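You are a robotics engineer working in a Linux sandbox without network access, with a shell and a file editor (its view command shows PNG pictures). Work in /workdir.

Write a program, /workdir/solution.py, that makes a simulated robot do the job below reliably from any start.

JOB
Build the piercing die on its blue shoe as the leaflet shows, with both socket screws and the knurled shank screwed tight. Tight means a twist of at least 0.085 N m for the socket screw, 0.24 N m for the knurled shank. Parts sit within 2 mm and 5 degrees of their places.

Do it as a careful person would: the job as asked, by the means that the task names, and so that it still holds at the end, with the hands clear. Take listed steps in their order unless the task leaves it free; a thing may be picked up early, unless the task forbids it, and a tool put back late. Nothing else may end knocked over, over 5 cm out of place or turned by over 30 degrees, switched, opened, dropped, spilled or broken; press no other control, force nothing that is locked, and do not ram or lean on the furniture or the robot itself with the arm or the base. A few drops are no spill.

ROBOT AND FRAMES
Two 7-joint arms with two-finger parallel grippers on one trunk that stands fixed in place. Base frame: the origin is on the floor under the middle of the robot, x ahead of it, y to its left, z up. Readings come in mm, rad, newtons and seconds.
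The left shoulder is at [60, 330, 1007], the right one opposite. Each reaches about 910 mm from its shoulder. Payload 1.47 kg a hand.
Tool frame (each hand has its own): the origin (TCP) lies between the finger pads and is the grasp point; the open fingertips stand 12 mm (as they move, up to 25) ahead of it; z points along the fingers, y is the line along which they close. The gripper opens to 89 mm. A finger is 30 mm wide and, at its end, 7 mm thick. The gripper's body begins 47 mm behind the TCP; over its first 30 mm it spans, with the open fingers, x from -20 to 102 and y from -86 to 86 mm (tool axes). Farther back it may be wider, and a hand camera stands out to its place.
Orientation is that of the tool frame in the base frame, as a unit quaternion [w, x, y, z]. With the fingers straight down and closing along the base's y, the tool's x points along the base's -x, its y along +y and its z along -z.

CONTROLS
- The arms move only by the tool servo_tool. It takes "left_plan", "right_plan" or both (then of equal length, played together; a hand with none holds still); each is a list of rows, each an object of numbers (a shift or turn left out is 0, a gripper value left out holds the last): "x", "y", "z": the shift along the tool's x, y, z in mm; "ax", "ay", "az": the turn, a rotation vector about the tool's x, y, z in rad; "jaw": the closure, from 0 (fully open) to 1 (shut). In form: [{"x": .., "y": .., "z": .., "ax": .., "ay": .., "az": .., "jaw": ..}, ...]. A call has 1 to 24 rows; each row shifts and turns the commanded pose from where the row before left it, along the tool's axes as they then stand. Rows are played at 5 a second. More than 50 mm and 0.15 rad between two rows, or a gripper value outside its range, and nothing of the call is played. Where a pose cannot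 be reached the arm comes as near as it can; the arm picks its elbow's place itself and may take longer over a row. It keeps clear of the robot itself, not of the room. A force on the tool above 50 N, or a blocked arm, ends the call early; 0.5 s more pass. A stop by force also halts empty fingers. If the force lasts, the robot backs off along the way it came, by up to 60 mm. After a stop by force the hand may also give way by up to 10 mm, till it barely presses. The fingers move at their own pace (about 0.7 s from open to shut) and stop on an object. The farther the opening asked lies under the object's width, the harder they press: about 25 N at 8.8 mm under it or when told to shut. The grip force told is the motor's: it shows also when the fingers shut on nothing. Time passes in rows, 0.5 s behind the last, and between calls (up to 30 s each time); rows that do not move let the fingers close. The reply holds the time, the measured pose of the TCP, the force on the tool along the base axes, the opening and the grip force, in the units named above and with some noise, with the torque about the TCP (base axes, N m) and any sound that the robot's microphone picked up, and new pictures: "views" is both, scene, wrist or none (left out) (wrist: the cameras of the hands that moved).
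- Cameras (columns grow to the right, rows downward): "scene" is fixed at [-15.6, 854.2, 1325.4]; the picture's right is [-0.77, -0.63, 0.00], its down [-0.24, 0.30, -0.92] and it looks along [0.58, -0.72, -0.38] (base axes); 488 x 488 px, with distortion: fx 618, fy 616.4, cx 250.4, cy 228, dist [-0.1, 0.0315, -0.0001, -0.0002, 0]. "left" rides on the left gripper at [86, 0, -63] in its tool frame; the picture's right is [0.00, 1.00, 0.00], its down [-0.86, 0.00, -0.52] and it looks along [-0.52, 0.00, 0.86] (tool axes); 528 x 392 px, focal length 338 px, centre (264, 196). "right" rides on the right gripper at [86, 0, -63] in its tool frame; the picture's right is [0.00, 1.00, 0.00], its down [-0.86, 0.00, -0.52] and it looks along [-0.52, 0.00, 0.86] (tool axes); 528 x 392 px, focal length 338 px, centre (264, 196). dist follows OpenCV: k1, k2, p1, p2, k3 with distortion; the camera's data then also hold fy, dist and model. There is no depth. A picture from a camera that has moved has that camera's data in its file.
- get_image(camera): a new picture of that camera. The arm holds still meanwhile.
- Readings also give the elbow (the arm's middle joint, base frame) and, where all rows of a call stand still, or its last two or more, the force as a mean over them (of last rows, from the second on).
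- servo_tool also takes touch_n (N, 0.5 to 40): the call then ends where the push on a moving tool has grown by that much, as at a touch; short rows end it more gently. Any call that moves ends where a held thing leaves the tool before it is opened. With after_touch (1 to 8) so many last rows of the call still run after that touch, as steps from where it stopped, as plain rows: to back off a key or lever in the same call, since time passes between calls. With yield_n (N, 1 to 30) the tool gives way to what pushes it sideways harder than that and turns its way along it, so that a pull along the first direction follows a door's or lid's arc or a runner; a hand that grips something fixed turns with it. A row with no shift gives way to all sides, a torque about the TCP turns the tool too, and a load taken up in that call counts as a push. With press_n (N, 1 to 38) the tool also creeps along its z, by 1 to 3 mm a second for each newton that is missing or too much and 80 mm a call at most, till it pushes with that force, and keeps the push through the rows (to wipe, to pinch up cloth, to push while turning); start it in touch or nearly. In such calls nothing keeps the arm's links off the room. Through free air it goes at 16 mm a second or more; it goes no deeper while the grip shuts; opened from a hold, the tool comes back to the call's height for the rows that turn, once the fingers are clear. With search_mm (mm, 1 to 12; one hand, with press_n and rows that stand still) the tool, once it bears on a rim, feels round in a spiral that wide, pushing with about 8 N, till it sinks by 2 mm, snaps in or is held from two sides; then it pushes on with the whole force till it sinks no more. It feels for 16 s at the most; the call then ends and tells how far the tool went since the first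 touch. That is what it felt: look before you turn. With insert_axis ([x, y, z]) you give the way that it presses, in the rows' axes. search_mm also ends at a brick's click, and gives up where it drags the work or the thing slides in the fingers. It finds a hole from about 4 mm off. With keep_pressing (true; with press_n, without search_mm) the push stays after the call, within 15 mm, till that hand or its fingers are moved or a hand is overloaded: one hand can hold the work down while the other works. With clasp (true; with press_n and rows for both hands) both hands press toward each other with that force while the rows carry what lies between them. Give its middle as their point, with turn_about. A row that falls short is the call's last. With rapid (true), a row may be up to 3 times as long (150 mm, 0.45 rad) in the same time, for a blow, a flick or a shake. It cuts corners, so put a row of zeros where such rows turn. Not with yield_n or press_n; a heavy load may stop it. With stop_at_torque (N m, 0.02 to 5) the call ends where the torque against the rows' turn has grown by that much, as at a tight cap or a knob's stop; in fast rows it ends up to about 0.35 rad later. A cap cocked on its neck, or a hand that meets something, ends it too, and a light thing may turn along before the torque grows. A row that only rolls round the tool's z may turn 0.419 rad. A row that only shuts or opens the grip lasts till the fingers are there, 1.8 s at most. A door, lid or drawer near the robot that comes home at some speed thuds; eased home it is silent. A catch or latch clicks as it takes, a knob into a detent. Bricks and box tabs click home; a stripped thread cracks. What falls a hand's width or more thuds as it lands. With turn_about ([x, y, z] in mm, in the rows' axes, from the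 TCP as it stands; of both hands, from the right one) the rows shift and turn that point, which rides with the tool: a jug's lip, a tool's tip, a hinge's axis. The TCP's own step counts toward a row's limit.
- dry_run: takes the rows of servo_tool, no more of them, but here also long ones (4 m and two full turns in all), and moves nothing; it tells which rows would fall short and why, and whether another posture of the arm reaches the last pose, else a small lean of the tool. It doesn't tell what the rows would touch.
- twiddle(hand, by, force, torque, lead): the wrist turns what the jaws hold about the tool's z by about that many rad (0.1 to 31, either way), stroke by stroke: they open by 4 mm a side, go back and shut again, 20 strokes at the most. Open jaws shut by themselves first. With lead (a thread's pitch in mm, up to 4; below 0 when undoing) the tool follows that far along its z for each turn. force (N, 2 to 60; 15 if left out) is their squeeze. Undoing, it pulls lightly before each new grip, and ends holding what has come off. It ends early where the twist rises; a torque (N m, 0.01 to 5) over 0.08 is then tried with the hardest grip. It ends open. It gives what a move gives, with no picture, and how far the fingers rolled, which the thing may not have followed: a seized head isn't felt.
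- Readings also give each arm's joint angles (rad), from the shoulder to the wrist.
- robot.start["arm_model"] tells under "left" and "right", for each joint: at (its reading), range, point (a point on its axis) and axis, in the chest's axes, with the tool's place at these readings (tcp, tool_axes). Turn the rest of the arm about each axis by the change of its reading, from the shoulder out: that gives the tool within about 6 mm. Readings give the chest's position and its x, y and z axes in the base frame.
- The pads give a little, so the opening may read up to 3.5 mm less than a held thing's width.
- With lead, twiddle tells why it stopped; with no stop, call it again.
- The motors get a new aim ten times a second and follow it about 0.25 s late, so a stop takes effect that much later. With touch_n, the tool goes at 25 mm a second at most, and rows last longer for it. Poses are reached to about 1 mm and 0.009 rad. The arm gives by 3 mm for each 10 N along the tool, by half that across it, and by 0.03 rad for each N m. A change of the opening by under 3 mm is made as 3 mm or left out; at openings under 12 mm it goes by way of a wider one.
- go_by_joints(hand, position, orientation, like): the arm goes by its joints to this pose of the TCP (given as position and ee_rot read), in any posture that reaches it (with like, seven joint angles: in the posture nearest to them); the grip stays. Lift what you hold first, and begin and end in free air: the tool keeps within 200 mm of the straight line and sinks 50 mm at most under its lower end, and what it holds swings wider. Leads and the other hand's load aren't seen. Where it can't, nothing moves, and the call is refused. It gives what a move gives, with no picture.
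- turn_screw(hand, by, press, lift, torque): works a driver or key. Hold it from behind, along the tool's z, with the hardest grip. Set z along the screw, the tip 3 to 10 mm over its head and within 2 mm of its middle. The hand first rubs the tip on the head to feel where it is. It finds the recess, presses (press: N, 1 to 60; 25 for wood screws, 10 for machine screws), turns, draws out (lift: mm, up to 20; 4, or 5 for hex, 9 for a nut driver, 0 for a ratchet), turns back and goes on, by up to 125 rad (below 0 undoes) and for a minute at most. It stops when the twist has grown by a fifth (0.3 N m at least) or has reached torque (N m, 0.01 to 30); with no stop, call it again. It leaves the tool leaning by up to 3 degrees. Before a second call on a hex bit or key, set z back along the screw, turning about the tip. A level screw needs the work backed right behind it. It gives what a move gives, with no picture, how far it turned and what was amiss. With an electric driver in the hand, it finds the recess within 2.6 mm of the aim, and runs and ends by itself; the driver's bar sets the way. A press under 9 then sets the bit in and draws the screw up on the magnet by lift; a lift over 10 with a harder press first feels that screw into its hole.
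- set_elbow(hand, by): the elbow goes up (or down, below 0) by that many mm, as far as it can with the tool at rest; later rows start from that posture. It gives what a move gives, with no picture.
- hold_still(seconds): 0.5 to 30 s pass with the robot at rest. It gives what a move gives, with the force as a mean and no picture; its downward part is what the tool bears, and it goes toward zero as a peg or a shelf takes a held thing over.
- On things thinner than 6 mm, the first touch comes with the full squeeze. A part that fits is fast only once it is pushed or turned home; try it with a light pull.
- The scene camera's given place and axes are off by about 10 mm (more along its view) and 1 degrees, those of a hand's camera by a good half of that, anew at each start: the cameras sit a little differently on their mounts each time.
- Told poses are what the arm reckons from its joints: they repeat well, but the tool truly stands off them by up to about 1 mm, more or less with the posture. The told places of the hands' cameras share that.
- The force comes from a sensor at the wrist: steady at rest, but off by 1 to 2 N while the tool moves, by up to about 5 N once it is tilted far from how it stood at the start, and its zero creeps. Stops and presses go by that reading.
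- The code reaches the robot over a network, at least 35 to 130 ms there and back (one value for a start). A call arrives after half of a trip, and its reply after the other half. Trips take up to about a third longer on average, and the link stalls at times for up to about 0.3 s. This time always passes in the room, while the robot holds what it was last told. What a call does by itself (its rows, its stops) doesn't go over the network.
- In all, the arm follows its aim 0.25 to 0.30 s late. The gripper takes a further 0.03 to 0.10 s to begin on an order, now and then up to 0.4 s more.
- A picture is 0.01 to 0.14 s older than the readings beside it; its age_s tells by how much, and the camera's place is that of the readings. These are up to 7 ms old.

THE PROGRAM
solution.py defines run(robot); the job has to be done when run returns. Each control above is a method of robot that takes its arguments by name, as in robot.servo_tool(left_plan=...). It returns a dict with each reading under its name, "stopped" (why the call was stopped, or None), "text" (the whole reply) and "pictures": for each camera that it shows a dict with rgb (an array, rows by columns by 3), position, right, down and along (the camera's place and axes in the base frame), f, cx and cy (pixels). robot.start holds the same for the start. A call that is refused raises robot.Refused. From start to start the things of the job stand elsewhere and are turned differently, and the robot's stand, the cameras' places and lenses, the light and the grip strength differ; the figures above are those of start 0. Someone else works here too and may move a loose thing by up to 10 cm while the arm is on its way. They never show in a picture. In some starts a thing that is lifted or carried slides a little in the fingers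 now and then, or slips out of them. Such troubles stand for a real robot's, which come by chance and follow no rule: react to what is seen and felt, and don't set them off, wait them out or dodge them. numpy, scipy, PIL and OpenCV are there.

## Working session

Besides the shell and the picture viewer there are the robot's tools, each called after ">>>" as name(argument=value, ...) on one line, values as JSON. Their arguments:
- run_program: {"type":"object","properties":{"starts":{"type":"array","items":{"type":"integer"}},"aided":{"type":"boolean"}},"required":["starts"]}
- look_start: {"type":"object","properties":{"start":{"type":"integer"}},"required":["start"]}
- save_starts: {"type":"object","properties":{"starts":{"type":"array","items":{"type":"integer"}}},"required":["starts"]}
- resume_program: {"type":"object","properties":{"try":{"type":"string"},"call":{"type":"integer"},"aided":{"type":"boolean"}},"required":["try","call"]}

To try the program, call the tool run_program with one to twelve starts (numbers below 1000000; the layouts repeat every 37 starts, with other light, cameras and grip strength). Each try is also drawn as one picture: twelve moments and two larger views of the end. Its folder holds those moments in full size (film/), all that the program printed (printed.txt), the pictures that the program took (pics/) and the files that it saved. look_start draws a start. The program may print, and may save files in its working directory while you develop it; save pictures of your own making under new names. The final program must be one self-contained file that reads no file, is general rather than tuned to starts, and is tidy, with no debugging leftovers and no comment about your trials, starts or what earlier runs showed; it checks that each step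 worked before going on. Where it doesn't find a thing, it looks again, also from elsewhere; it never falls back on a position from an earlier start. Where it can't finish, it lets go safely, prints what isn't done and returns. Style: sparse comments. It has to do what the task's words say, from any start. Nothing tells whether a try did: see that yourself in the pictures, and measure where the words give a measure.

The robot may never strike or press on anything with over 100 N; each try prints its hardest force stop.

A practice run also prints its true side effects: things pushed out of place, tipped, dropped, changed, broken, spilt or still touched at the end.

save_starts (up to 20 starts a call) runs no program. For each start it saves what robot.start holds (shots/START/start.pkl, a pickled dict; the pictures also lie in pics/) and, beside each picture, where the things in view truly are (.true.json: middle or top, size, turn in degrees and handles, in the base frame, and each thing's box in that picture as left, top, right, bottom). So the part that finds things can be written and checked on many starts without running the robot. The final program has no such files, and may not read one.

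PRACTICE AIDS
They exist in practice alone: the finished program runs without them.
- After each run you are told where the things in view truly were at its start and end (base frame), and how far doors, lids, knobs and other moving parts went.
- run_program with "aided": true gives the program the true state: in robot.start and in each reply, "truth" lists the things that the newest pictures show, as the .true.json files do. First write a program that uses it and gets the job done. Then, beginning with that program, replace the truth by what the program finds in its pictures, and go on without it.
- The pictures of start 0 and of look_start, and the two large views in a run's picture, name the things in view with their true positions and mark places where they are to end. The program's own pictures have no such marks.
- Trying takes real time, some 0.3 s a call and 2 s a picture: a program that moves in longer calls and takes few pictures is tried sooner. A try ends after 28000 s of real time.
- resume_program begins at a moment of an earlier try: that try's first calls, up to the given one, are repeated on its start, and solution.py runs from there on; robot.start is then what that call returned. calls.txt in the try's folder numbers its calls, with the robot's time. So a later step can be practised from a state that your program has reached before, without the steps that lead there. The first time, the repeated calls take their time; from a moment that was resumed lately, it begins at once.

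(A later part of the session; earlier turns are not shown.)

View /workdir/pics/a.png

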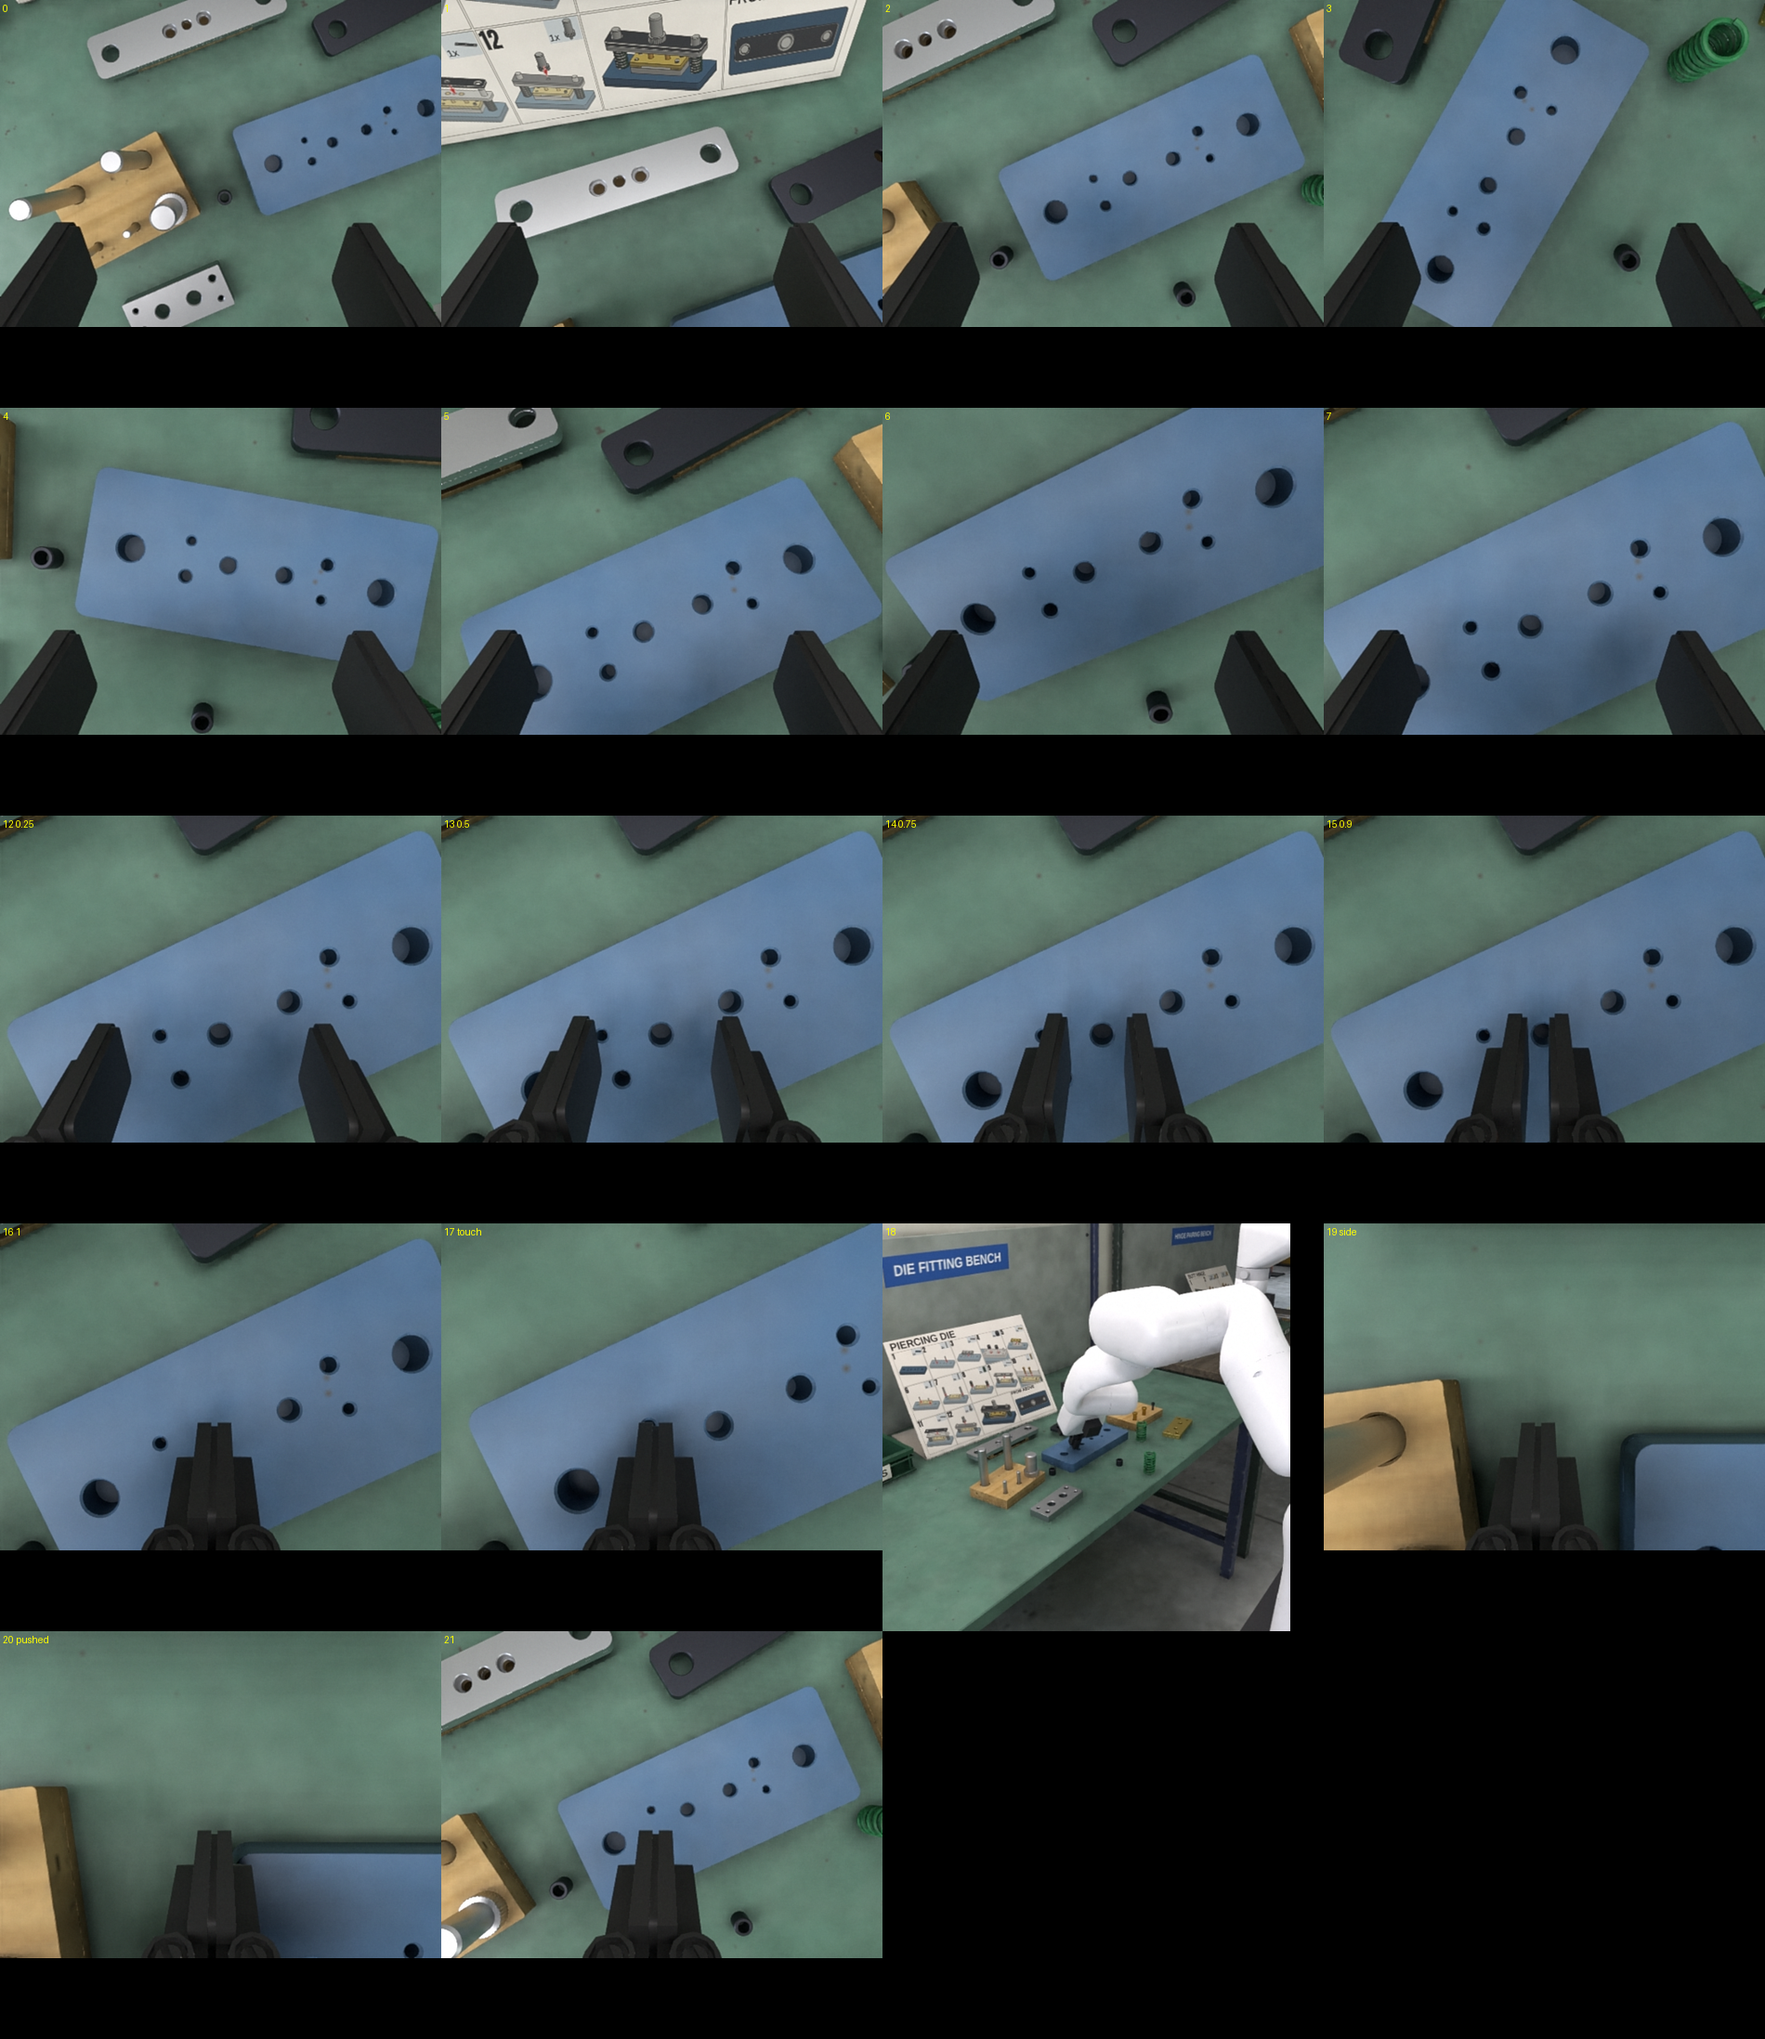

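```bash
cd /workdir; python3 - <<'E'
import pickle
for s in (0,2,9,11,12,21,22,24,31):
    d=pickle.load(open(f'shots/{s}/start.pkl','rb'))
    print(s,d['left_joint angles'],d['left_elbow'],d['right_joint angles'],d['right_elbow'])
E
cat > dev/base.py <<'E'
import numpy as np, pickle, math, time
from scipy.spatial.transform import Rotation as Rot

def q2R(q): return Rot.from_quat([q[1],q[2],q[3],q[0]]).as_matrix()
def R2q(M):
    q=Rot.from_matrix(M).as_quat(); return [float(q[3]),float(q[0]),float(q[1]),float(q[2])]
def rv(v): return Rot.from_rotvec(v).as_matrix()
def Rz(a): return rv([0,0,a])
def ori(head=0.,tilt=0.,roll=0.):
    return Rz(math.radians(head))@np.diag([1.,-1,-1])@rv([0,math.radians(tilt),0])@rv([math.radians(roll),0,0])
def strip(r): return {k:v for k,v in r.items() if k!='pictures'}
class R:
    def __init__(s,robot):
        s.r=robot; s.last=robot.start; s.shots=[]
        s.cmd={h:s.pose(h) for h in('left','right')}
    def pose(s,h): return np.array(s.last[h+'_position']),q2R(s.last[h+'_ee_rot'])
    def count(s,h,p,Rm,step,turn):
        p0,R0=s.cmd[h]; v=Rot.from_matrix(R0.T@Rm).as_rotvec()
        return max(1,int(np.ceil(max(np.linalg.norm(p-p0)/step,np.linalg.norm(v)/turn))))
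    def rows(s,h,p,Rm,n):
        p0,R0=s.cmd[h]; p=np.array(p,float)
        v=Rot.from_matrix(R0.T@Rm).as_rotvec()
        out=[]
        for i in range(n):
            Ri=R0@rv(v*i/n)
            d=Ri.T@(p-p0)/n
            out.append(dict(x=d[0],y=d[1],z=d[2],ax=v[0]/n,ay=v[1]/n,az=v[2]/n))
        s.cmd[h]=(p,Rm)
        return [{k:float(v) for k,v in r.items()} for r in out]
    def extra(s):
        return [l for l in s.last['text'].split('\n') if not l.startswith(('t:','left_','right_','chest')) and 'joints allow' not in l]
    def keep(s,tag):
        for h,pic in (s.last.get('pictures') or {}).items():
            s.shots.append(dict(tag=tag,hand=h,pic=pic,last=strip(s.last)))
    def gos(s,T,step=48,pad=0,tag='',jaw=None,**kw):
        t0=time.time()
        n=max(s.count(h,np.array(p,float),Rm,step,0.145) for h,(p,Rm) in T.items())
        plans={h:s.rows(h,p,Rm,n)+[{}]*pad for h,(p,Rm) in T.items()}
        if jaw is not None:
            for h in plans: plans[h][0]=dict(plans[h][0],jaw=jaw)
        n+=pad
        for i in range(0,n,24):
            k=dict(kw)
            if i+24<n: k.pop('views',None)
            s.last=s.r.servo_tool(**{h+'_plan':r[i:i+24] for h,r in plans.items()},**k)
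        s.keep(tag)
        for h,(p,Rm) in T.items():
            pp,RR=s.pose(h)
            print('go',h,np.round(p,1),'err',np.round(pp-p,2),np.round(Rot.from_matrix(RR@Rm.T).as_rotvec(),4),'t',s.last['t'],'F',s.last[h+'_ft_force'],s.last[h+'_torque'],'w',s.last[h+'_width'],s.last[h+'_joint angles'],s.extra(),'real %.1f'%(time.time()-t0))
            if s.last['stopped'] or 'reach' in s.last['text'] or 'press_n' in kw: s.cmd[h]=(pp,Rm if 'reach' not in s.last['text'] else RR)
    def go(s,h,p,Rm,**kw): s.gos({h:(p,Rm)},**kw)
    def play(s,h,rows,tag='',**kw):
        t0=time.time()
        s.last=s.r.servo_tool(**{h+'_plan':rows},**kw); s.keep(tag)
        p,Rm=s.cmd[h]
        for r in rows:
            p=p+Rm@[r.get(k,0) for k in 'xyz']; Rm=Rm@rv([r.get(k,0) for k in ('ax','ay','az')])
        s.cmd[h]=(p,Rm)
        if s.last['stopped'] or 'press_n' in kw: s.cmd[h]=s.pose(h)
        print('play',h,s.last[h+'_position'],s.last[h+'_ee_rot'],'w',s.last[h+'_width'],s.last[h+'_grasp_force'],'t',s.last['t'],'F',s.last[h+'_ft_force'],s.last[h+'_torque'],s.extra(),'real %.1f'%(time.time()-t0))
    def joints(s,h,p,Rm,like):
        t0=time.time()
        s.last=s.r.go_by_joints(hand=h,position=[float(v) for v in p],orientation=R2q(Rm),like=like)
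        pp,RR=s.pose(h); s.cmd[h]=(np.array(p,float),Rm)
        print('joints',h,np.round(pp-p,2),np.round(Rot.from_matrix(RR@Rm.T).as_rotvec(),4),s.last['t'],s.last[h+'_joint angles'],s.extra(),'real %.1f'%(time.time()-t0))
    def shot(s,h,tag=''):
        t0=time.time()
        r=s.r.get_image(camera=h)
        s.shots.append(dict(tag=tag,hand=h,pic=r['pictures'][h],reply=strip(r),last=strip(s.last)))
        print('shot %.1f'%(time.time()-t0))
        return r
    def save(s): pickle.dump(s.shots,open('shots.pkl','wb'))
E
cat dev/base.py > solution.py; cat >> solution.py <<'E'
def run(robot):
    a=R(robot)
    like=[0.3,0.2,0.0,1.9,0.0,0.8,0.0]
    a.joints('left',[560,230,1020],ori(0,20),like)
    a.joints('right',[560,-260,1020],ori(0,20),like)
    a.gos({'left':([640,150,1020],ori(0,28)),'right':([640,-220,1020],ori(0,28))},pad=1,views='wrist',tag='survey')
    a.gos({'left':([760,150,960],ori(0,36)),'right':([760,-210,960],ori(0,36))},pad=1,views='wrist',tag='far')
    a.gos({'left':([680,-30,900],ori(-25,30)),'right':([560,-330,950],ori(0,30))},pad=1,views='wrist',tag='cal')
    a.go('left',[680,-10,850],ori(-65,30),pad=1,views='wrist',tag='cal')
    a.go('left',[660,-40,860],ori(10,15),pad=1,views='wrist',tag='cal')
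    a.go('left',[690,-30,850],ori(-15,45),pad=1,views='wrist',tag='cal')
    a.go('left',[640,0,940],ori(-10,30))
    a.gos({'right':([680,-50,920],ori(25,30)),'left':([560,260,950],ori(0,30))},pad=1,views='wrist',tag='cal')
    a.go('right',[680,-50,880],ori(65,30),pad=1,views='wrist',tag='cal')
    a.go('right',[660,-30,860],ori(-10,15),pad=1,views='wrist',tag='cal')
    a.go('right',[690,-30,850],ori(10,40),pad=1,views='wrist',tag='cal')
    a.save()
E
```

```text
0 [0.695, -0.194, -0.229, 2.136, -0.047, 1.196, -2.655] [63.0, 343.0, 1304.1] [0.96, -0.188, -0.449, 2.023, -0.084, 1.29, -2.601] [74.0, -350.0, 1304.1]
2 [-0.469, 0.141, -0.258, 1.518, 0.037, 1.485, 2.412] [136.0, 384.2, 1290.1] [-1.239, 0.456, 1.566, 1.861, -0.473, 1.309, -2.686] [151.9, -435.0, 1270.0]
9 [-0.674, 0.136, -0.063, 1.78, 0.009, 1.225, 2.403] [129.9, 389.9, 1290.2] [-1.295, 0.398, 1.665, 1.977, -0.422, 1.234, -2.618] [139.8, -421.1, 1278.9]
11 [-0.48, 0.131, -0.265, 1.703, 0.035, 1.311, 2.389] [132.0, 383.0, 1291.1] [1.443, -0.541, -0.813, 1.997, -0.384, 1.539, -2.423] [83.1, -454.0, 1277.0]
12 [0.679, -0.298, -0.262, 2.162, -0.079, 1.271, -2.688] [39.0, 364.2, 1302.1] [-0.707, -0.26, -0.054, 2.162, -0.014, 1.237, 2.388] [40.0, -316.0, 1304.1]
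21 [-0.517, 0.136, -0.206, 1.55, 0.028, 1.457, 2.419] [133.9, 384.0, 1290.0] [-0.951, -0.255, 0.14, 2.199, 0.038, 1.196, 2.311] [52.0, -306.1, 1303.9]
22 [0.49, -0.082, -0.049, 1.925, -0.003, 1.3, -2.697] [86.0, 319.1, 1302.9] [-0.747, -0.251, -0.054, 2.211, -0.014, 1.18, 2.347] [41.9, -316.9, 1303.9]
24 [0.665, -0.321, -0.25, 2.028, -0.079, 1.428, -2.698] [33.1, 367.1, 1300.9] [-0.557, 0.442, 0.883, 1.583, -0.351, 1.286, -2.759] [213.0, -377.1, 1258.0]
31 [1.848, -0.518, -1.337, 2.018, -0.524, 1.293, -2.44] [145.8, 444.9, 1268.1] [-0.707, -0.258, -0.054, 2.178, -0.016, 1.22, 2.388] [40.0, -317.1, 1304.0]
```

>>> run_program(starts=[0,1,2,3,4,5,6,7,8,9,11,21], aided=true)

```text
start 0: the program ran to its end; ended at 30 s after 13 calls; force stops 0; side effects: none; picture: runs/006_start0/film.png
truly, at the start (base frame, mm): die block middle [599.0, 185.0, 747.0], turned -87.0 degrees; stripper bridge middle [587.0, -290.0, 746.0], turned -79.0 degrees; punch plate middle [878.0, 71.0, 758.0], turned -90.0 degrees; backing plate middle [829.0, -161.0, 757.0], turned -83.0 degrees; guide pillar middle [751.0, 244.0, 796.0], turned -82.0 degrees; die spring middle [524.0, -46.0, 765.0], turned -101.0 degrees; steel dowel middle [691.0, 241.0, 768.0], turned -82.0 degrees; die bush middle [693.0, 96.0, 747.0], turned -115.0 degrees; piercing punch middle [689.0, -233.0, 765.0], turned -91.0 degrees; guide pillar middle [762.0, 164.0, 796.0], turned -82.0 degrees; die spring middle [631.0, -176.0, 765.0], turned -86.0 degrees; steel dowel middle [697.0, 196.0, 768.0], turned -82.0 degrees; die bush middle [598.0, -32.0, 747.0], turned -113.0 degrees; piercing punch middle [688.0, -278.0, 765.0], turned -91.0 degrees; socket screw middle [688.0, -323.0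, 765.0], turned -91.0 degrees; socket screw middle [748.0, -323.0, 765.0], turned -91.0 degrees
truly, at the end (base frame, mm): die block middle [599.0, 185.0, 747.0], turned -87.0 degrees; stripper bridge middle [587.0, -290.0, 746.0], turned -79.0 degrees; punch plate middle [878.0, 71.0, 758.0], turned -90.0 degrees; backing plate middle [829.0, -161.0, 757.0], turned -83.0 degrees; guide pillar middle [751.0, 244.0, 796.0], turned -82.0 degrees; die spring middle [524.0, -46.0, 765.0], turned -101.0 degrees; steel dowel middle [691.0, 241.0, 768.0], turned -82.0 degrees; die bush middle [693.0, 96.0, 747.0], turned -115.0 degrees; piercing punch middle [689.0, -233.0, 765.0], turned -91.0 degrees; guide pillar middle [762.0, 164.0, 796.0], turned -82.0 degrees; die spring middle [631.0, -176.0, 765.0], turned -86.0 degrees; steel dowel middle [697.0, 196.0, 768.0], turned -82.0 degrees; die bush middle [598.0, -32.0, 747.0], turned -113.0 degrees; piercing punch middle [688.0, -278.0, 765.0], turned -91.0 degrees; socket screw middle [688.0, -323.0, 765.0], turned -91.0 degrees; knurled shank middle [703.0, 152.0, 780.0], turned -82.0 degrees
0.04] w 88.8 [0.229, 0.063, -0.019, 1.997, -0.168, 0.609, 0.323] [] real 4.8
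go left [760 150 960] err [-0.1  0.1 -0.1] [ 0.0007 -0.0019  0.0044] t 11.2 F [-1.2, 0.7, -0.5] [-0.1, -0.2, -0.06] w 88.8 [0.333, 0.515, -0.073, 1.614, -0.321, 0.426, 0.536] [] real 4.9
go right [ 760 -210  960] err [ 0.2 -0.5 -0.1] [ 0.0013 -0.0019  0.0025] t 11.2 F [-0.8, 0.9, 0.5] [-0.12, -0.04, -0.08] w 88.8 [0.225, 0.466, -0.054, 1.7, -0.229, 0.363, 0.37] [] real 4.9
go left [680 -30 900] err [ 0.1 -0.2  0.4] [ 0.0023 -0.0011 -0.0012] t 13.3 F [-1.0, 0.4, -0.1] [-0.05, -0.15, 0.03] w 88.8 [0.403, 0.602, 0.15, 1.611, -0.295, 0.424, 0.304] [] real 5.4
go right [ 560 -330  950] err [0.  0.4 0.2] [-0.001  -0.0003  0.0039] t 13.3 F [-0.4, 1.0, 0.8] [-0.13, 0.0, -0.06] w 88.8 [0.066, -0.148, -0.068, 2.475, -0.028, 0.291, 0.016] [] real 5.4
go left [680 -10 850] err [ 0.4  0.2 -0.2] [-0.002  -0.0024  0.0025] t 15.2 F [-0.4, 0.1, 0.3] [0.0, -0.04, 0.03] w 88.8 [-0.084, 0.82, 0.661, 1.566, -0.19, 0.496, -0.67] [] real 4.6
go left [660 -40 860] err [0.2 0.3 0.2] [ 0.003  -0.0018  0.0037] t 18.0 F [-0.4, 0.2, -0.2] [-0.02, -0.07, 0.0] w 88.8 [0.592, 0.789, 0.016, 1.262, -0.248, 0.918, 0.913] [] real 5.9
go left [690 -30 850] err [ 0.   0.  -0.5] [0.0058 0.     0.0015] t 19.9 F [-1.9, 0.9, -0.7] [-0.12, -0.26, -0.03] w 88.8 [0.791, 0.73, -0.384, 1.709, -0.728, -0.017, 1.068] [] real 4.0
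go left [640   0 940] err [-0.5  0.2 -0.8] [-0.0054  0.      0.001 ] t 21.2 F [-0.5, 0.8, -0.6] [-0.1, -0.11, -0.04] w 88.8 [0.504, 0.396, 0.047, 1.787, -0.417, 0.497, 0.691] [] real 2.9
go right [680 -50 920] err [-0.4  0.   0.4] [ 0.0044  0.0003 -0.001 ] t 23.6 F [-0.8, 0.6, 0.5] [-0.12, -0.05, -0.07] w 88.8 [0.295, 0.452, 0.138, 1.794, -0.112, 0.375, 0.063] [] real 5.3
go left [560 260 950] err [-0.3  0.4 -0.1] [ 0.0005 -0.0022 -0.0019] t 23.6 F [-1.2, 0.6, -0.4] [-0.09, -0.19, -0.03] w 88.8 [0.258, -0.131, -0.12, 2.45, -0.271, 0.311, 0.37] [] real 5.3
go right [680 -50 880] err [ 0.3 -0.5 -0.1] [-0.0036  0.0009  0.0012] t 25.5 F [-0.9, 0.0, 1.1] [-0.08, -0.07, -0.07] w 88.8 [-0.15, 0.665, 0.606, 1.662, 0.045, 0.546, -0.888] [] real 5.1
go right [660 -30 860] err [ 0.  -0.2  0.4] [ 0.0029 -0.0001 -0.0008] t 28.4 F [-0.4, 0.2, 0.2] [-0.03, -0.04, 0.0] w 88.8 [0.585, 0.646, -0.103, 1.517, -0.143, 0.782, 0.777] [] real 7.9
go right [690 -30 850] err [ 0.2 -0.2  0.7] [ 0.001  -0.0005 -0.0016] t 30.1 F [-1.0, 0.9, 0.9] [-0.14, 0.0, -0.1] w 88.8 [0.716, 0.637, -0.333, 1.827, -0.48, 0.04, 0.812] [] real 3.4

start 1: the program ran to its end; ended at 29 s after 13 calls; force stops 0; side effects: none; picture: runs/006_start1/film.png
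truly, at the start (base frame, mm): die block middle [560.0, 190.0, 747.0], turned -107.0 degrees; stripper bridge middle [567.0, -252.0, 746.0], turned -69.0 degrees; punch plate middle [842.0, 78.0, 758.0], turned -95.0 degrees; backing plate middle [879.0, -156.0, 757.0], turned -94.0 degrees; guide pillar middle [738.0, 193.0, 796.0], turned -102.0 degrees; die spring middle [551.0, -53.0, 765.0], turned -90.0 degrees; steel dowel middle [680.0, 211.0, 768.0], turned -102.0 degrees; die bush middle [612.0, 5.0, 747.0], turned -105.0 degrees; piercing punch middle [682.0, -242.0, 765.0], turned -75.0 degrees; guide pillar middle [721.0, 115.0, 796.0], turned -102.0 degrees; die spring middle [599.0, -132.0, 765.0], turned -107.0 degrees; steel dowel middle [671.0, 167.0, 768.0], turned -102.0 degrees; die bush middle [628.0, -39.0, 747.0], turned -82.0 degrees; piercing punch middle [693.0, -285.0, 765.0], turned -75.0 degrees; socket screw middle [705.0, -329.0, 765.0], turned -75.0 degrees; socket screw middle [763.0, -314.0, 765.0], turned -75.0 degrees
truly, at the end (base frame, mm): die block middle [560.0, 190.0, 747.0], turned -107.0 degrees; stripper bridge middle [567.0, -252.0, 746.0], turned -69.0 degrees; punch plate middle [842.0, 78.0, 758.0], turned -95.0 degrees; backing plate middle [879.0, -156.0, 757.0], turned -94.0 degrees; guide pillar middle [738.0, 193.0, 796.0], turned -102.0 degrees; die spring middle [551.0, -53.0, 765.0], turned -90.0 degrees; steel dowel middle [680.0, 211.0, 768.0], turned -102.0 degrees; die bush middle [612.0, 5.0, 747.0], turned -105.0 degrees; piercing punch middle [682.0, -242.0, 765.0], turned -75.0 degrees; guide pillar middle [721.0, 115.0, 796.0], turned -102.0 degrees; die spring middle [599.0, -132.0, 765.0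], turned -107.0 degrees; steel dowel middle [671.0, 167.0, 768.0], turned -102.0 degrees; die bush middle [628.0, -39.0, 747.0], turned -82.0 degrees; piercing punch middle [693.0, -285.0, 765.0], turned -75.0 degrees; socket screw middle [705.0, -329.0, 765.0], turned -75.0 degrees; knurled shank middle [661.0, 123.0, 780.0], turned -102.0 degrees
 0.01, 0.03] w 88.7 [0.278, 0.061, -0.068, 1.998, -0.166, 0.606, 0.325] [] real 5.0
go left [760 150 960] err [ 0.3  0.5 -0.4] [-0.0019  0.0044 -0.0006] t 10.9 F [0.6, 0.4, -0.3] [-0.05, 0.03, -0.03] w 88.7 [0.319, 0.517, -0.059, 1.609, -0.314, 0.431, 0.525] [] real 3.7
go right [ 760 -210  960] err [ 0.4 -0.5  0.2] [0.0032 0.0019 0.0031] t 10.9 F [0.3, -0.2, 0.4] [0.0, 0.07, 0.02] w 88.7 [0.255, 0.469, -0.087, 1.696, -0.19, 0.367, 0.344] [] real 3.7
go left [680 -30 900] err [0.  0.  0.1] [ 0.0008 -0.0028  0.0027] t 12.9 F [0.2, 1.3, -0.8] [-0.19, -0.05, -0.11] w 88.7 [0.403, 0.602, 0.15, 1.613, -0.3, 0.422, 0.311] [] real 5.1
go right [ 560 -330  950] err [-0.6  0.1  0. ] [-0.0024 -0.0003  0.0014] t 12.9 F [0.1, -0.3, -0.3] [0.04, -0.01, 0.02] w 88.7 [0.11, -0.15, -0.113, 2.477, -0.051, 0.291, 0.037] [] real 5.1
go left [680 -10 850] err [ 0.2  0.8 -0.1] [-0.0041  0.0006 -0.0013] t 14.8 F [0.7, 1.0, -1.6] [-0.24, 0.02, -0.1] w 88.7 [-0.089, 0.822, 0.668, 1.566, -0.192, 0.499, -0.674] [] real 3.9
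go left [660 -40 860] err [-0.2 -0.1 -0.4] [-0.0002 -0.0019 -0.003 ] t 17.6 F [-0.1, 0.0, -0.2] [0.01, -0.03, 0.01] w 88.7 [0.611, 0.785, -0.016, 1.272, -0.218, 0.904, 0.894] [] real 8.0
go left [690 -30 850] err [-0.1  0.1 -0.4] [-0.0022 -0.0008  0.0048] t 19.4 F [0.7, 0.6, -1.4] [-0.1, -0.08, -0.08] w 88.7 [0.813, 0.733, -0.407, 1.721, -0.67, -0.037, 1.031] [] real 4.8
go left [640   0 940] err [-0.7  0.3 -0.3] [ 0.0013 -0.0025 -0.0013] t 20.7 F [-0.2, 0.7, -1.0] [-0.09, -0.1, -0.04] w 88.7 [0.534, 0.396, 0.014, 1.787, -0.405, 0.497, 0.682] [] real 2.5
go right [680 -50 920] err [0.3 0.3 0.3] [ 0.003   0.     -0.0034] t 23.0 F [0.4, -0.3, -0.1] [0.01, 0.03, 0.03] w 88.7 [0.33, 0.454, 0.101, 1.789, -0.079, 0.379, 0.042] [] real 7.7
go left [560 260 950] err [-0.6  0.1  0. ] [ 0.     -0.0047  0.    ] t 23.0 F [-0.1, 0.2, -0.5] [-0.01, -0.06, -0.02] w 88.7 [0.29, -0.133, -0.154, 2.452, -0.29, 0.309, 0.386] [] real 7.7
go right [680 -50 880] err [ 0.1 -1.   0.3] [ 0.0014 -0.0051 -0.0032] t 24.9 F [0.5, -0.1, 0.4] [-0.01, 0.07, 0.04] w 88.7 [-0.127, 0.651, 0.576, 1.672, 0.093, 0.534, -0.918] [] real 6.1
go right [660 -30 860] err [ 0.4 -0.2  0.1] [ 0.0005 -0.0019  0.001 ] t 27.7 F [0.1, -0.2, 0.1] [0.02, 0.01, 0.01] w 88.7 [0.614, 0.649, -0.14, 1.513, -0.117, 0.782, 0.761] [] real 7.0
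go right [690 -30 850] err [ 0.1 -1.2  0.1] [ 0.001  -0.0005 -0.0016] t 29.4 F [0.4, -0.3, -0.1] [0.0, 0.04, 0.04] w 88.7 [0.74, 0.642, -0.356, 1.834, -0.424, 0.03, 0.771] [] real 5.8

start 2: the program ran to its end; ended at 28 s after 13 calls; force stops 0; side effects: none; picture: runs/006_start2/film.png
truly, at the start (base frame, mm): die block middle [588.0, 187.0, 747.0], turned -80.0 degrees; stripper bridge middle [598.0, -313.0, 746.0], turned -93.0 degrees; punch plate middle [874.0, 59.0, 758.0], turned -91.0 degrees; backing plate middle [836.0, -220.0, 757.0], turned -79.0 degrees; guide pillar middle [750.0, 236.0, 796.0], turned -92.0 degrees; die spring middle [615.0, 43.0, 765.0], turned -57.0 degrees; steel dowel middle [690.0, 243.0, 768.0], turned -92.0 degrees; die bush middle [620.0, -31.0, 747.0], turned -60.0 degrees; piercing punch middle [666.0, -261.0, 765.0], turned -92.0 degrees; guide pillar middle [748.0, 156.0, 796.0], turned -92.0 degrees; die spring middle [549.0, -149.0, 765.0], turned -61.0 degrees; steel dowel middle [689.0, 198.0, 768.0], turned -92.0 degrees; die bush middle [657.0, -192.0, 747.0], turned -101.0 degrees; piercing punch middle [665.0, -306.0, 765.0], turned -92.0 degrees; socket screw middle [663.0, -351.0, 765.0], turned -92.0 degrees; socket screw middle [723.0, -353.0, 765.0], turned -92.0 degrees
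truly, at the end (base frame, mm): die block middle [588.0, 187.0, 747.0], turned -80.0 degrees; stripper bridge middle [598.0, -313.0, 746.0], turned -93.0 degrees; punch plate middle [874.0, 59.0, 758.0], turned -91.0 degrees; backing plate middle [836.0, -220.0, 757.0], turned -79.0 degrees; guide pillar middle [750.0, 236.0, 796.0], turned -92.0 degrees; die spring middle [615.0, 43.0, 765.0], turned -57.0 degrees; steel dowel middle [690.0, 243.0, 768.0], turned -92.0 degrees; die bush middle [620.0, -31.0, 747.0], turned -60.0 degrees; piercing punch middle [666.0, -261.0, 765.0], turned -92.0 degrees; guide pillar middle [748.0, 156.0, 796.0], turned -92.0 degrees; die spring middle [549.0, -149.0, 765.0], turned -61.0 degrees; steel dowel middle [689.0, 198.0, 768.0], turned -92.0 degrees; die bush middle [657.0, -192.0, 747.0], turned -101.0 degrees; piercing punch middle [665.0, -306.0, 765.0], turned -92.0 degrees; knurled shank middle [687.0, 153.0, 780.0], turned -92.0 degrees; die shoe middle [710.0, -50.0, 751.0], turned -90.0 degrees
] [0.06, -0.04, 0.02] w 88.7 [0.223, 0.065, -0.012, 1.995, -0.168, 0.609, 0.323] [] real 5.7
go left [760 150 960] err [0.4 0.  0.2] [0.0038 0.0019 0.0012] t 10.3 F [-0.1, 1.3, 2.0] [-0.16, 0.16, -0.12] w 88.7 [0.281, 0.517, -0.014, 1.606, -0.372, 0.438, 0.564] [] real 4.4
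go right [ 760 -210  960] err [-0.3 -0.9  0. ] [-0.0006 -0.0019  0.0019] t 10.3 F [-0.2, -0.6, -0.1] [0.07, -0.02, 0.03] w 88.7 [0.222, 0.466, -0.051, 1.7, -0.236, 0.363, 0.375] [] real 4.4
go left [680 -30 900] err [ 0.1 -0.4  0.1] [0.0022 0.0034 0.0027] t 12.2 F [0.4, 1.1, 1.5] [-0.1, 0.14, -0.08] w 88.7 [0.365, 0.609, 0.197, 1.602, -0.347, 0.438, 0.342] [] real 6.1
go right [ 560 -330  950] err [-0.5 -0.2  0.2] [ 0.0019 -0.0047  0.0005] t 12.2 F [0.0, -1.0, -0.5] [0.12, -0.03, 0.06] w 88.7 [0.063, -0.152, -0.065, 2.482, -0.016, 0.281, 0.012] [] real 6.1
go left [680 -10 850] err [-0.4  0.3  0.4] [-0.0041  0.0006 -0.0013] t 14.0 F [0.8, 0.0, 0.9] [0.06, 0.13, -0.05] w 88.7 [-0.113, 0.834, 0.7, 1.567, -0.243, 0.501, -0.639] [] real 5.5
go left [660 -40 860] err [-0.2  0.3  0.3] [ 0.0032 -0.0038  0.0036] t 16.8 F [-0.3, 0.6, 0.7] [-0.1, 0.0, -0.03] w 88.7 [0.586, 0.787, 0.023, 1.265, -0.257, 0.916, 0.918] [] real 10.1
go left [690 -30 850] err [-0.2 -0.1 -0.4] [0.0062 0.0026 0.0016] t 18.6 F [0.3, 1.2, 2.5] [-0.07, 0.27, -0.13] w 88.7 [0.785, 0.728, -0.379, 1.709, -0.737, -0.017, 1.075] [] real 4.5
go left [640   0 940] err [ 0.2 -0.1 -0.5] [-0.0031 -0.0021 -0.0004] t 19.9 F [0.0, 0.9, 2.0] [-0.09, 0.15, -0.07] w 88.7 [0.501, 0.398, 0.051, 1.784, -0.426, 0.499, 0.696] [] real 2.7
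go right [680 -50 920] err [0.4 0.4 0.6] [ 0.0011 -0.0024 -0.0022] t 22.2 F [0.0, -0.4, -0.3] [0.08, -0.02, 0.01] w 88.7 [0.295, 0.454, 0.14, 1.791, -0.124, 0.379, 0.073] [] real 6.4
go left [560 260 950] err [-0.3  0.2  0. ] [-0.0033 -0.0003 -0.003 ] t 22.2 F [0.0, 1.0, 1.6] [-0.13, 0.11, -0.07] w 88.7 [0.258, -0.131, -0.12, 2.45, -0.255, 0.311, 0.356] [] real 6.4
go right [680 -50 880] err [ 0.  -0.1  0.1] [ 0.0072  0.0002 -0.0001] t 24.0 F [0.0, -0.1, -0.2] [0.04, 0.0, 0.0] w 88.7 [-0.162, 0.668, 0.62, 1.667, 0.045, 0.541, -0.89] [] real 4.2
go right [660 -30 860] err [-0.4  0.1  0.5] [ 0.0031  0.0019 -0.0008] t 26.8 F [0.1, -0.5, -0.1] [0.07, 0.02, 0.01] w 88.7 [0.579, 0.646, -0.096, 1.513, -0.148, 0.787, 0.78] [] real 6.6
go right [690 -30 850] err [ 0.  -0.5  0. ] [-0.0002 -0.0025  0.0021] t 28.3 F [-0.4, -1.1, -0.5] [0.14, -0.07, 0.06] w 88.7 [0.717, 0.639, -0.339, 1.829, -0.49, 0.033, 0.819] [] real 4.1

start 3: the program ran to its end; ended at 31 s after 13 calls; force stops 0; side effects: none; picture: runs/006_start3/film.png
truly, at the start (base frame, mm): die block middle [553.0, 158.0, 747.0], turned -75.0 degrees; stripper bridge middle [565.0, -271.0, 746.0], turned -100.0 degrees; punch plate middle [821.0, 77.0, 758.0], turned -93.0 degrees; backing plate middle [858.0, -197.0, 757.0], turned -92.0 degrees; guide pillar middle [718.0, 251.0, 796.0], turned -78.0 degrees; die spring middle [626.0, 38.0, 765.0], turned -80.0 degrees; steel dowel middle [658.0, 244.0, 768.0], turned -78.0 degrees; die bush middle [625.0, -25.0, 747.0], turned -60.0 degrees; piercing punch middle [670.0, -264.0, 765.0], turned -96.0 degrees; guide pillar middle [734.0, 172.0, 796.0], turned -78.0 degrees; die spring middle [530.0, -64.0, 765.0], turned -83.0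 degrees; steel dowel middle [667.0, 199.0, 768.0], turned -78.0 degrees; die bush middle [579.0, -130.0, 747.0], turned -80.0 degrees; piercing punch middle [665.0, -309.0, 765.0], turned -96.0 degrees; socket screw middle [660.0, -354.0, 765.0], turned -96.0 degrees; socket screw middle [719.0, -360.0, 765.0], turned -96.0 degrees
truly, at the end (base frame, mm): die block middle [553.0, 158.0, 747.0], turned -75.0 degrees; stripper bridge middle [565.0, -271.0, 746.0], turned -100.0 degrees; punch plate middle [821.0, 77.0, 758.0], turned -93.0 degrees; backing plate middle [858.0, -197.0, 757.0], turned -92.0 degrees; guide pillar middle [718.0, 251.0, 796.0], turned -78.0 degrees; die spring middle [626.0, 38.0, 765.0], turned -80.0 degrees; steel dowel middle [658.0, 244.0, 768.0], turned -78.0 degrees; die bush middle [625.0, -25.0, 747.0], turned -60.0 degrees; piercing punch middle [670.0, -264.0, 765.0], turned -96.0 degrees; guide pillar middle [734.0, 172.0, 796.0], turned -78.0 degrees; die spring middle [530.0, -64.0, 765.0], turned -83.0 degrees; steel dowel middle [667.0, 199.0, 768.0], turned -78.0 degrees; die bush middle [579.0, -130.0, 747.0], turned -80.0 degrees; piercing punch middle [665.0, -309.0, 765.0], turned -96.0 degrees; socket screw middle [660.0, -354.0, 765.0], turned -96.0 degrees; knurled shank middle [677.0, 155.0, 780.0], turned -78.0 degrees
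01] w 88.8 [0.288, 0.061, -0.08, 2.0, -0.162, 0.604, 0.323] [] real 6.9
go left [760 150 960] err [-0.3  0.2  0.1] [-0.0006  0.0019  0.0019] t 11.2 F [-1.1, -0.7, 0.6] [0.06, -0.1, 0.13] w 88.8 [0.33, 0.515, -0.072, 1.613, -0.314, 0.428, 0.529] [] real 5.8
go right [ 760 -210  960] err [ 0.2 -0.5 -0.2] [ 0.     -0.0019  0.    ] t 11.2 F [0.1, 0.2, -0.2] [-0.02, -0.02, -0.01] w 88.8 [0.269, 0.468, -0.103, 1.7, -0.19, 0.36, 0.349] [] real 5.8
go left [680 -30 900] err [0.  0.3 0.3] [-0.0002  0.0014  0.0019] t 13.8 F [-1.0, -0.8, -0.3] [0.05, -0.12, 0.14] w 88.8 [0.401, 0.602, 0.152, 1.611, -0.288, 0.424, 0.3] [] real 7.0
go right [ 560 -330  950] err [ 0.1 -0.1 -0.1] [ 0.0019 -0.0022  0.0005] t 13.8 F [0.0, 0.1, -0.4] [-0.01, -0.03, -0.01] w 88.8 [0.127, -0.15, -0.133, 2.477, -0.051, 0.29, 0.038] [] real 7.0
go left [680 -10 850] err [ 0.1  0.8 -0.3] [-0.0011  0.0016 -0.0001] t 15.7 F [-0.6, 0.6, -1.8] [-0.24, -0.09, 0.07] w 88.8 [-0.099, 0.829, 0.682, 1.564, -0.222, 0.504, -0.651] [] real 5.8
go left [660 -40 860] err [ 0.  -0.3  0. ] [ 0.0033 -0.0058  0.0036] t 18.6 F [-0.5, -0.6, 0.3] [0.07, -0.07, 0.05] w 88.8 [0.6, 0.787, 0.002, 1.269, -0.243, 0.908, 0.913] [] real 8.5
go left [690 -30 850] err [-0.6  0.  -0.7] [ 0.0047  0.0002 -0.0011] t 20.4 F [-1.2, -0.4, -0.3] [-0.02, -0.15, 0.16] w 88.8 [0.796, 0.73, -0.389, 1.716, -0.709, -0.028, 1.051] [] real 4.6
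go left [640   0 940] err [-0.5 -0.1  0. ] [-0.0026 -0.0022 -0.0023] t 21.8 F [-1.1, -0.5, -0.2] [0.04, -0.14, 0.1] w 88.8 [0.511, 0.394, 0.038, 1.787, -0.414, 0.497, 0.686] [] real 3.2
go right [680 -50 920] err [ 0.3 -0.4 -0.1] [ 0.004   0.0022 -0.0009] t 24.9 F [0.0, 0.2, -0.1] [-0.01, -0.01, 0.0] w 88.8 [0.34, 0.452, 0.089, 1.792, -0.061, 0.375, 0.026] [] real 6.9
go left [560 260 950] err [-0.5 -0.4 -0.1] [-0.0005 -0.0022  0.0019] t 24.9 F [-0.9, -0.3, 0.5] [0.02, -0.08, 0.08] w 88.8 [0.265, -0.133, -0.126, 2.45, -0.281, 0.314, 0.382] [] real 6.9
go right [680 -50 880] err [-0.3 -0.2 -0.5] [-0.0036  0.0009  0.0012] t 26.9 F [-0.1, -0.1, -0.1] [0.02, -0.03, 0.0] w 88.8 [-0.138, 0.661, 0.59, 1.663, 0.065, 0.546, -0.899] [] real 4.1
go right [660 -30 860] err [0.1 0.2 0. ] [-0.001  -0.002  -0.0034] t 29.7 F [-0.1, 0.1, -0.4] [-0.01, -0.02, -0.01] w 88.8 [0.599, 0.648, -0.119, 1.513, -0.134, 0.784, 0.773] [] real 6.2
go right [690 -30 850] err [-0.3 -0.5  0.3] [ 0.0024 -0.0023  0.0009] t 31.4 F [0.1, 0.2, -0.5] [-0.01, -0.06, -0.01] w 88.8 [0.73, 0.641, -0.349, 1.834, -0.459, 0.026, 0.799] [] real 3.6

start 4: the program ran to its end; ended at 31 s after 13 calls; force stops 0; side effects: none; picture: runs/006_start4/film.png
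truly, at the start (base frame, mm): die block middle [618.0, 146.0, 747.0], turned -88.0 degrees; stripper bridge middle [536.0, -274.0, 746.0], turned -95.0 degrees; punch plate middle [858.0, 114.0, 758.0], turned -97.0 degrees; backing plate middle [884.0, -129.0, 757.0], turned -79.0 degrees; guide pillar middle [753.0, 256.0, 796.0], turned -96.0 degrees; die spring middle [545.0, -85.0, 765.0], turned -80.0 degrees; steel dowel middle [694.0, 267.0, 768.0], turned -96.0 degrees; die bush middle [591.0, -22.0, 747.0], turned -111.0 degrees; piercing punch middle [674.0, -275.0, 765.0], turned -64.0 degrees; guide pillar middle [745.0, 176.0, 796.0], turned -96.0 degrees; die spring middle [558.0, -132.0, 765.0], turned -104.0 degrees; steel dowel middle [689.0, 222.0, 768.0], turned -96.0 degrees; die bush middle [629.0, -119.0, 747.0], turned -107.0 degrees; piercing punch middle [694.0, -315.0, 765.0], turned -64.0 degrees; socket screw middle [714.0, -356.0, 765.0], turned -64.0 degrees; socket screw middle [768.0, -329.0, 765.0], turned -64.0 degrees
truly, at the end (base frame, mm): die block middle [618.0, 146.0, 747.0], turned -88.0 degrees; stripper bridge middle [536.0, -274.0, 746.0], turned -95.0 degrees; punch plate middle [858.0, 114.0, 758.0], turned -97.0 degrees; backing plate middle [884.0, -129.0, 757.0], turned -79.0 degrees; guide pillar middle [753.0, 256.0, 796.0], turned -96.0 degrees; die spring middle [545.0, -85.0, 765.0], turned -80.0 degrees; steel dowel middle [694.0, 267.0, 768.0], turned -96.0 degrees; die bush middle [591.0, -22.0, 747.0], turned -111.0 degrees; guide pillar middle [745.0, 176.0, 796.0], turned -96.0 degrees; die spring middle [558.0, -132.0, 765.0], turned -104.0 degrees; steel dowel middle [689.0, 222.0, 768.0],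 turned -96.0 degrees; die bush middle [629.0, -119.0, 747.0], turned -107.0 degrees; knurled shank middle [684.0, 177.0, 780.0], turned -96.0 degrees; die shoe middle [710.0, -50.0, 751.0], turned -90.0 degrees; plate rest middle [884.0, -129.0, 746.0], turned -79.0 degrees; plate rest middle [858.0, 114.0, 746.0], turned -97.0 degrees
0.4] [0.01, -0.04, 0.01] w 88.7 [0.26, 0.063, -0.052, 1.997, -0.161, 0.611, 0.318] [] real 6.1
go left [760 150 960] err [-0.2 -0.2  0.3] [ 0. -0.  0.] t 12.3 F [0.3, 0.0, 0.0] [0.01, 0.03, -0.02] w 88.7 [0.339, 0.515, -0.082, 1.614, -0.305, 0.424, 0.522] [] real 4.6
go right [ 760 -210  960] err [ 0.3 -0.3  0.2] [ 0.0019 -0.0038  0.0006] t 12.3 F [-0.1, -0.3, 0.2] [0.03, 0.01, 0.03] w 88.7 [0.25, 0.468, -0.082, 1.698, -0.206, 0.361, 0.358] [] real 4.6
go left [680 -30 900] err [ 0.1 -0.4  0.2] [ 0.0032 -0.0033  0.0013] t 14.3 F [0.4, 0.1, -0.1] [-0.01, 0.05, -0.04] w 88.7 [0.393, 0.604, 0.162, 1.611, -0.319, 0.424, 0.323] [] real 4.7
go right [ 560 -330  950] err [-0.2 -0.2  0.1] [-0.0005 -0.0047  0.0019] t 14.3 F [-0.1, -0.3, 0.6] [0.04, 0.04, 0.03] w 88.7 [0.096, -0.15, -0.099, 2.48, -0.037, 0.283, 0.024] [] real 4.7
go left [680 -10 850] err [0.1 0.1 0.3] [-0.0004 -0.0018 -0.0021] t 16.2 F [0.7, -0.2, 0.2] [0.05, 0.09, -0.06] w 88.7 [-0.094, 0.827, 0.677, 1.564, -0.211, 0.501, -0.661] [] real 5.1
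go left [660 -40 860] err [-0.6 -0.6  0.2] [-0.0008  0.0021 -0.0009] t 19.1 F [0.3, 0.0, -0.1] [0.01, 0.05, -0.01] w 88.7 [0.604, 0.789, -0.003, 1.262, -0.227, 0.916, 0.899] [] real 5.9
go left [690 -30 850] err [ 0.   0.5 -0.5] [ 0.0004 -0.0011  0.0037] t 20.9 F [0.5, -0.1, 0.0] [0.03, 0.06, -0.03] w 88.7 [0.803, 0.731, -0.396, 1.717, -0.689, -0.03, 1.042] [] real 4.4
go left [640   0 940] err [-0.7  0.4  0. ] [-0.0032 -0.004  -0.0003] t 22.3 F [0.4, 0.0, -0.1] [0.01, 0.03, -0.02] w 88.7 [0.522, 0.394, 0.026, 1.791, -0.415, 0.492, 0.691] [] real 3.0
go right [680 -50 920] err [ 0.   0.6 -0.1] [-0.0027 -0.0032 -0.0032] t 24.7 F [-0.2, -0.3, 0.5] [0.0, 0.02, 0.01] w 88.7 [0.321, 0.452, 0.112, 1.791, -0.105, 0.377, 0.061] [] real 6.1
go left [560 260 950] err [-0.6  0.1 -0.5] [-0.0039 -0.0047 -0.001 ] t 24.7 F [0.5, 0.0, -0.3] [0.01, 0.04, 0.0] w 88.7 [0.276, -0.133, -0.14, 2.452, -0.276, 0.307, 0.377] [] real 6.1
go right [680 -50 880] err [ 0.5  0.2 -0.3] [ 0.0036 -0.0014 -0.002 ] t 26.6 F [-0.4, -0.2, 0.4] [-0.01, -0.03, -0.03] w 88.7 [-0.141, 0.661, 0.595, 1.665, 0.072, 0.539, -0.904] [] real 4.0
go right [660 -30 860] err [-0.1 -0.1  0.3] [-0.0006  0.0022 -0.0033] t 29.5 F [0.0, -0.2, 0.2] [0.03, 0.01, 0.01] w 88.7 [0.599, 0.651, -0.119, 1.508, -0.131, 0.791, 0.771] [] real 6.0
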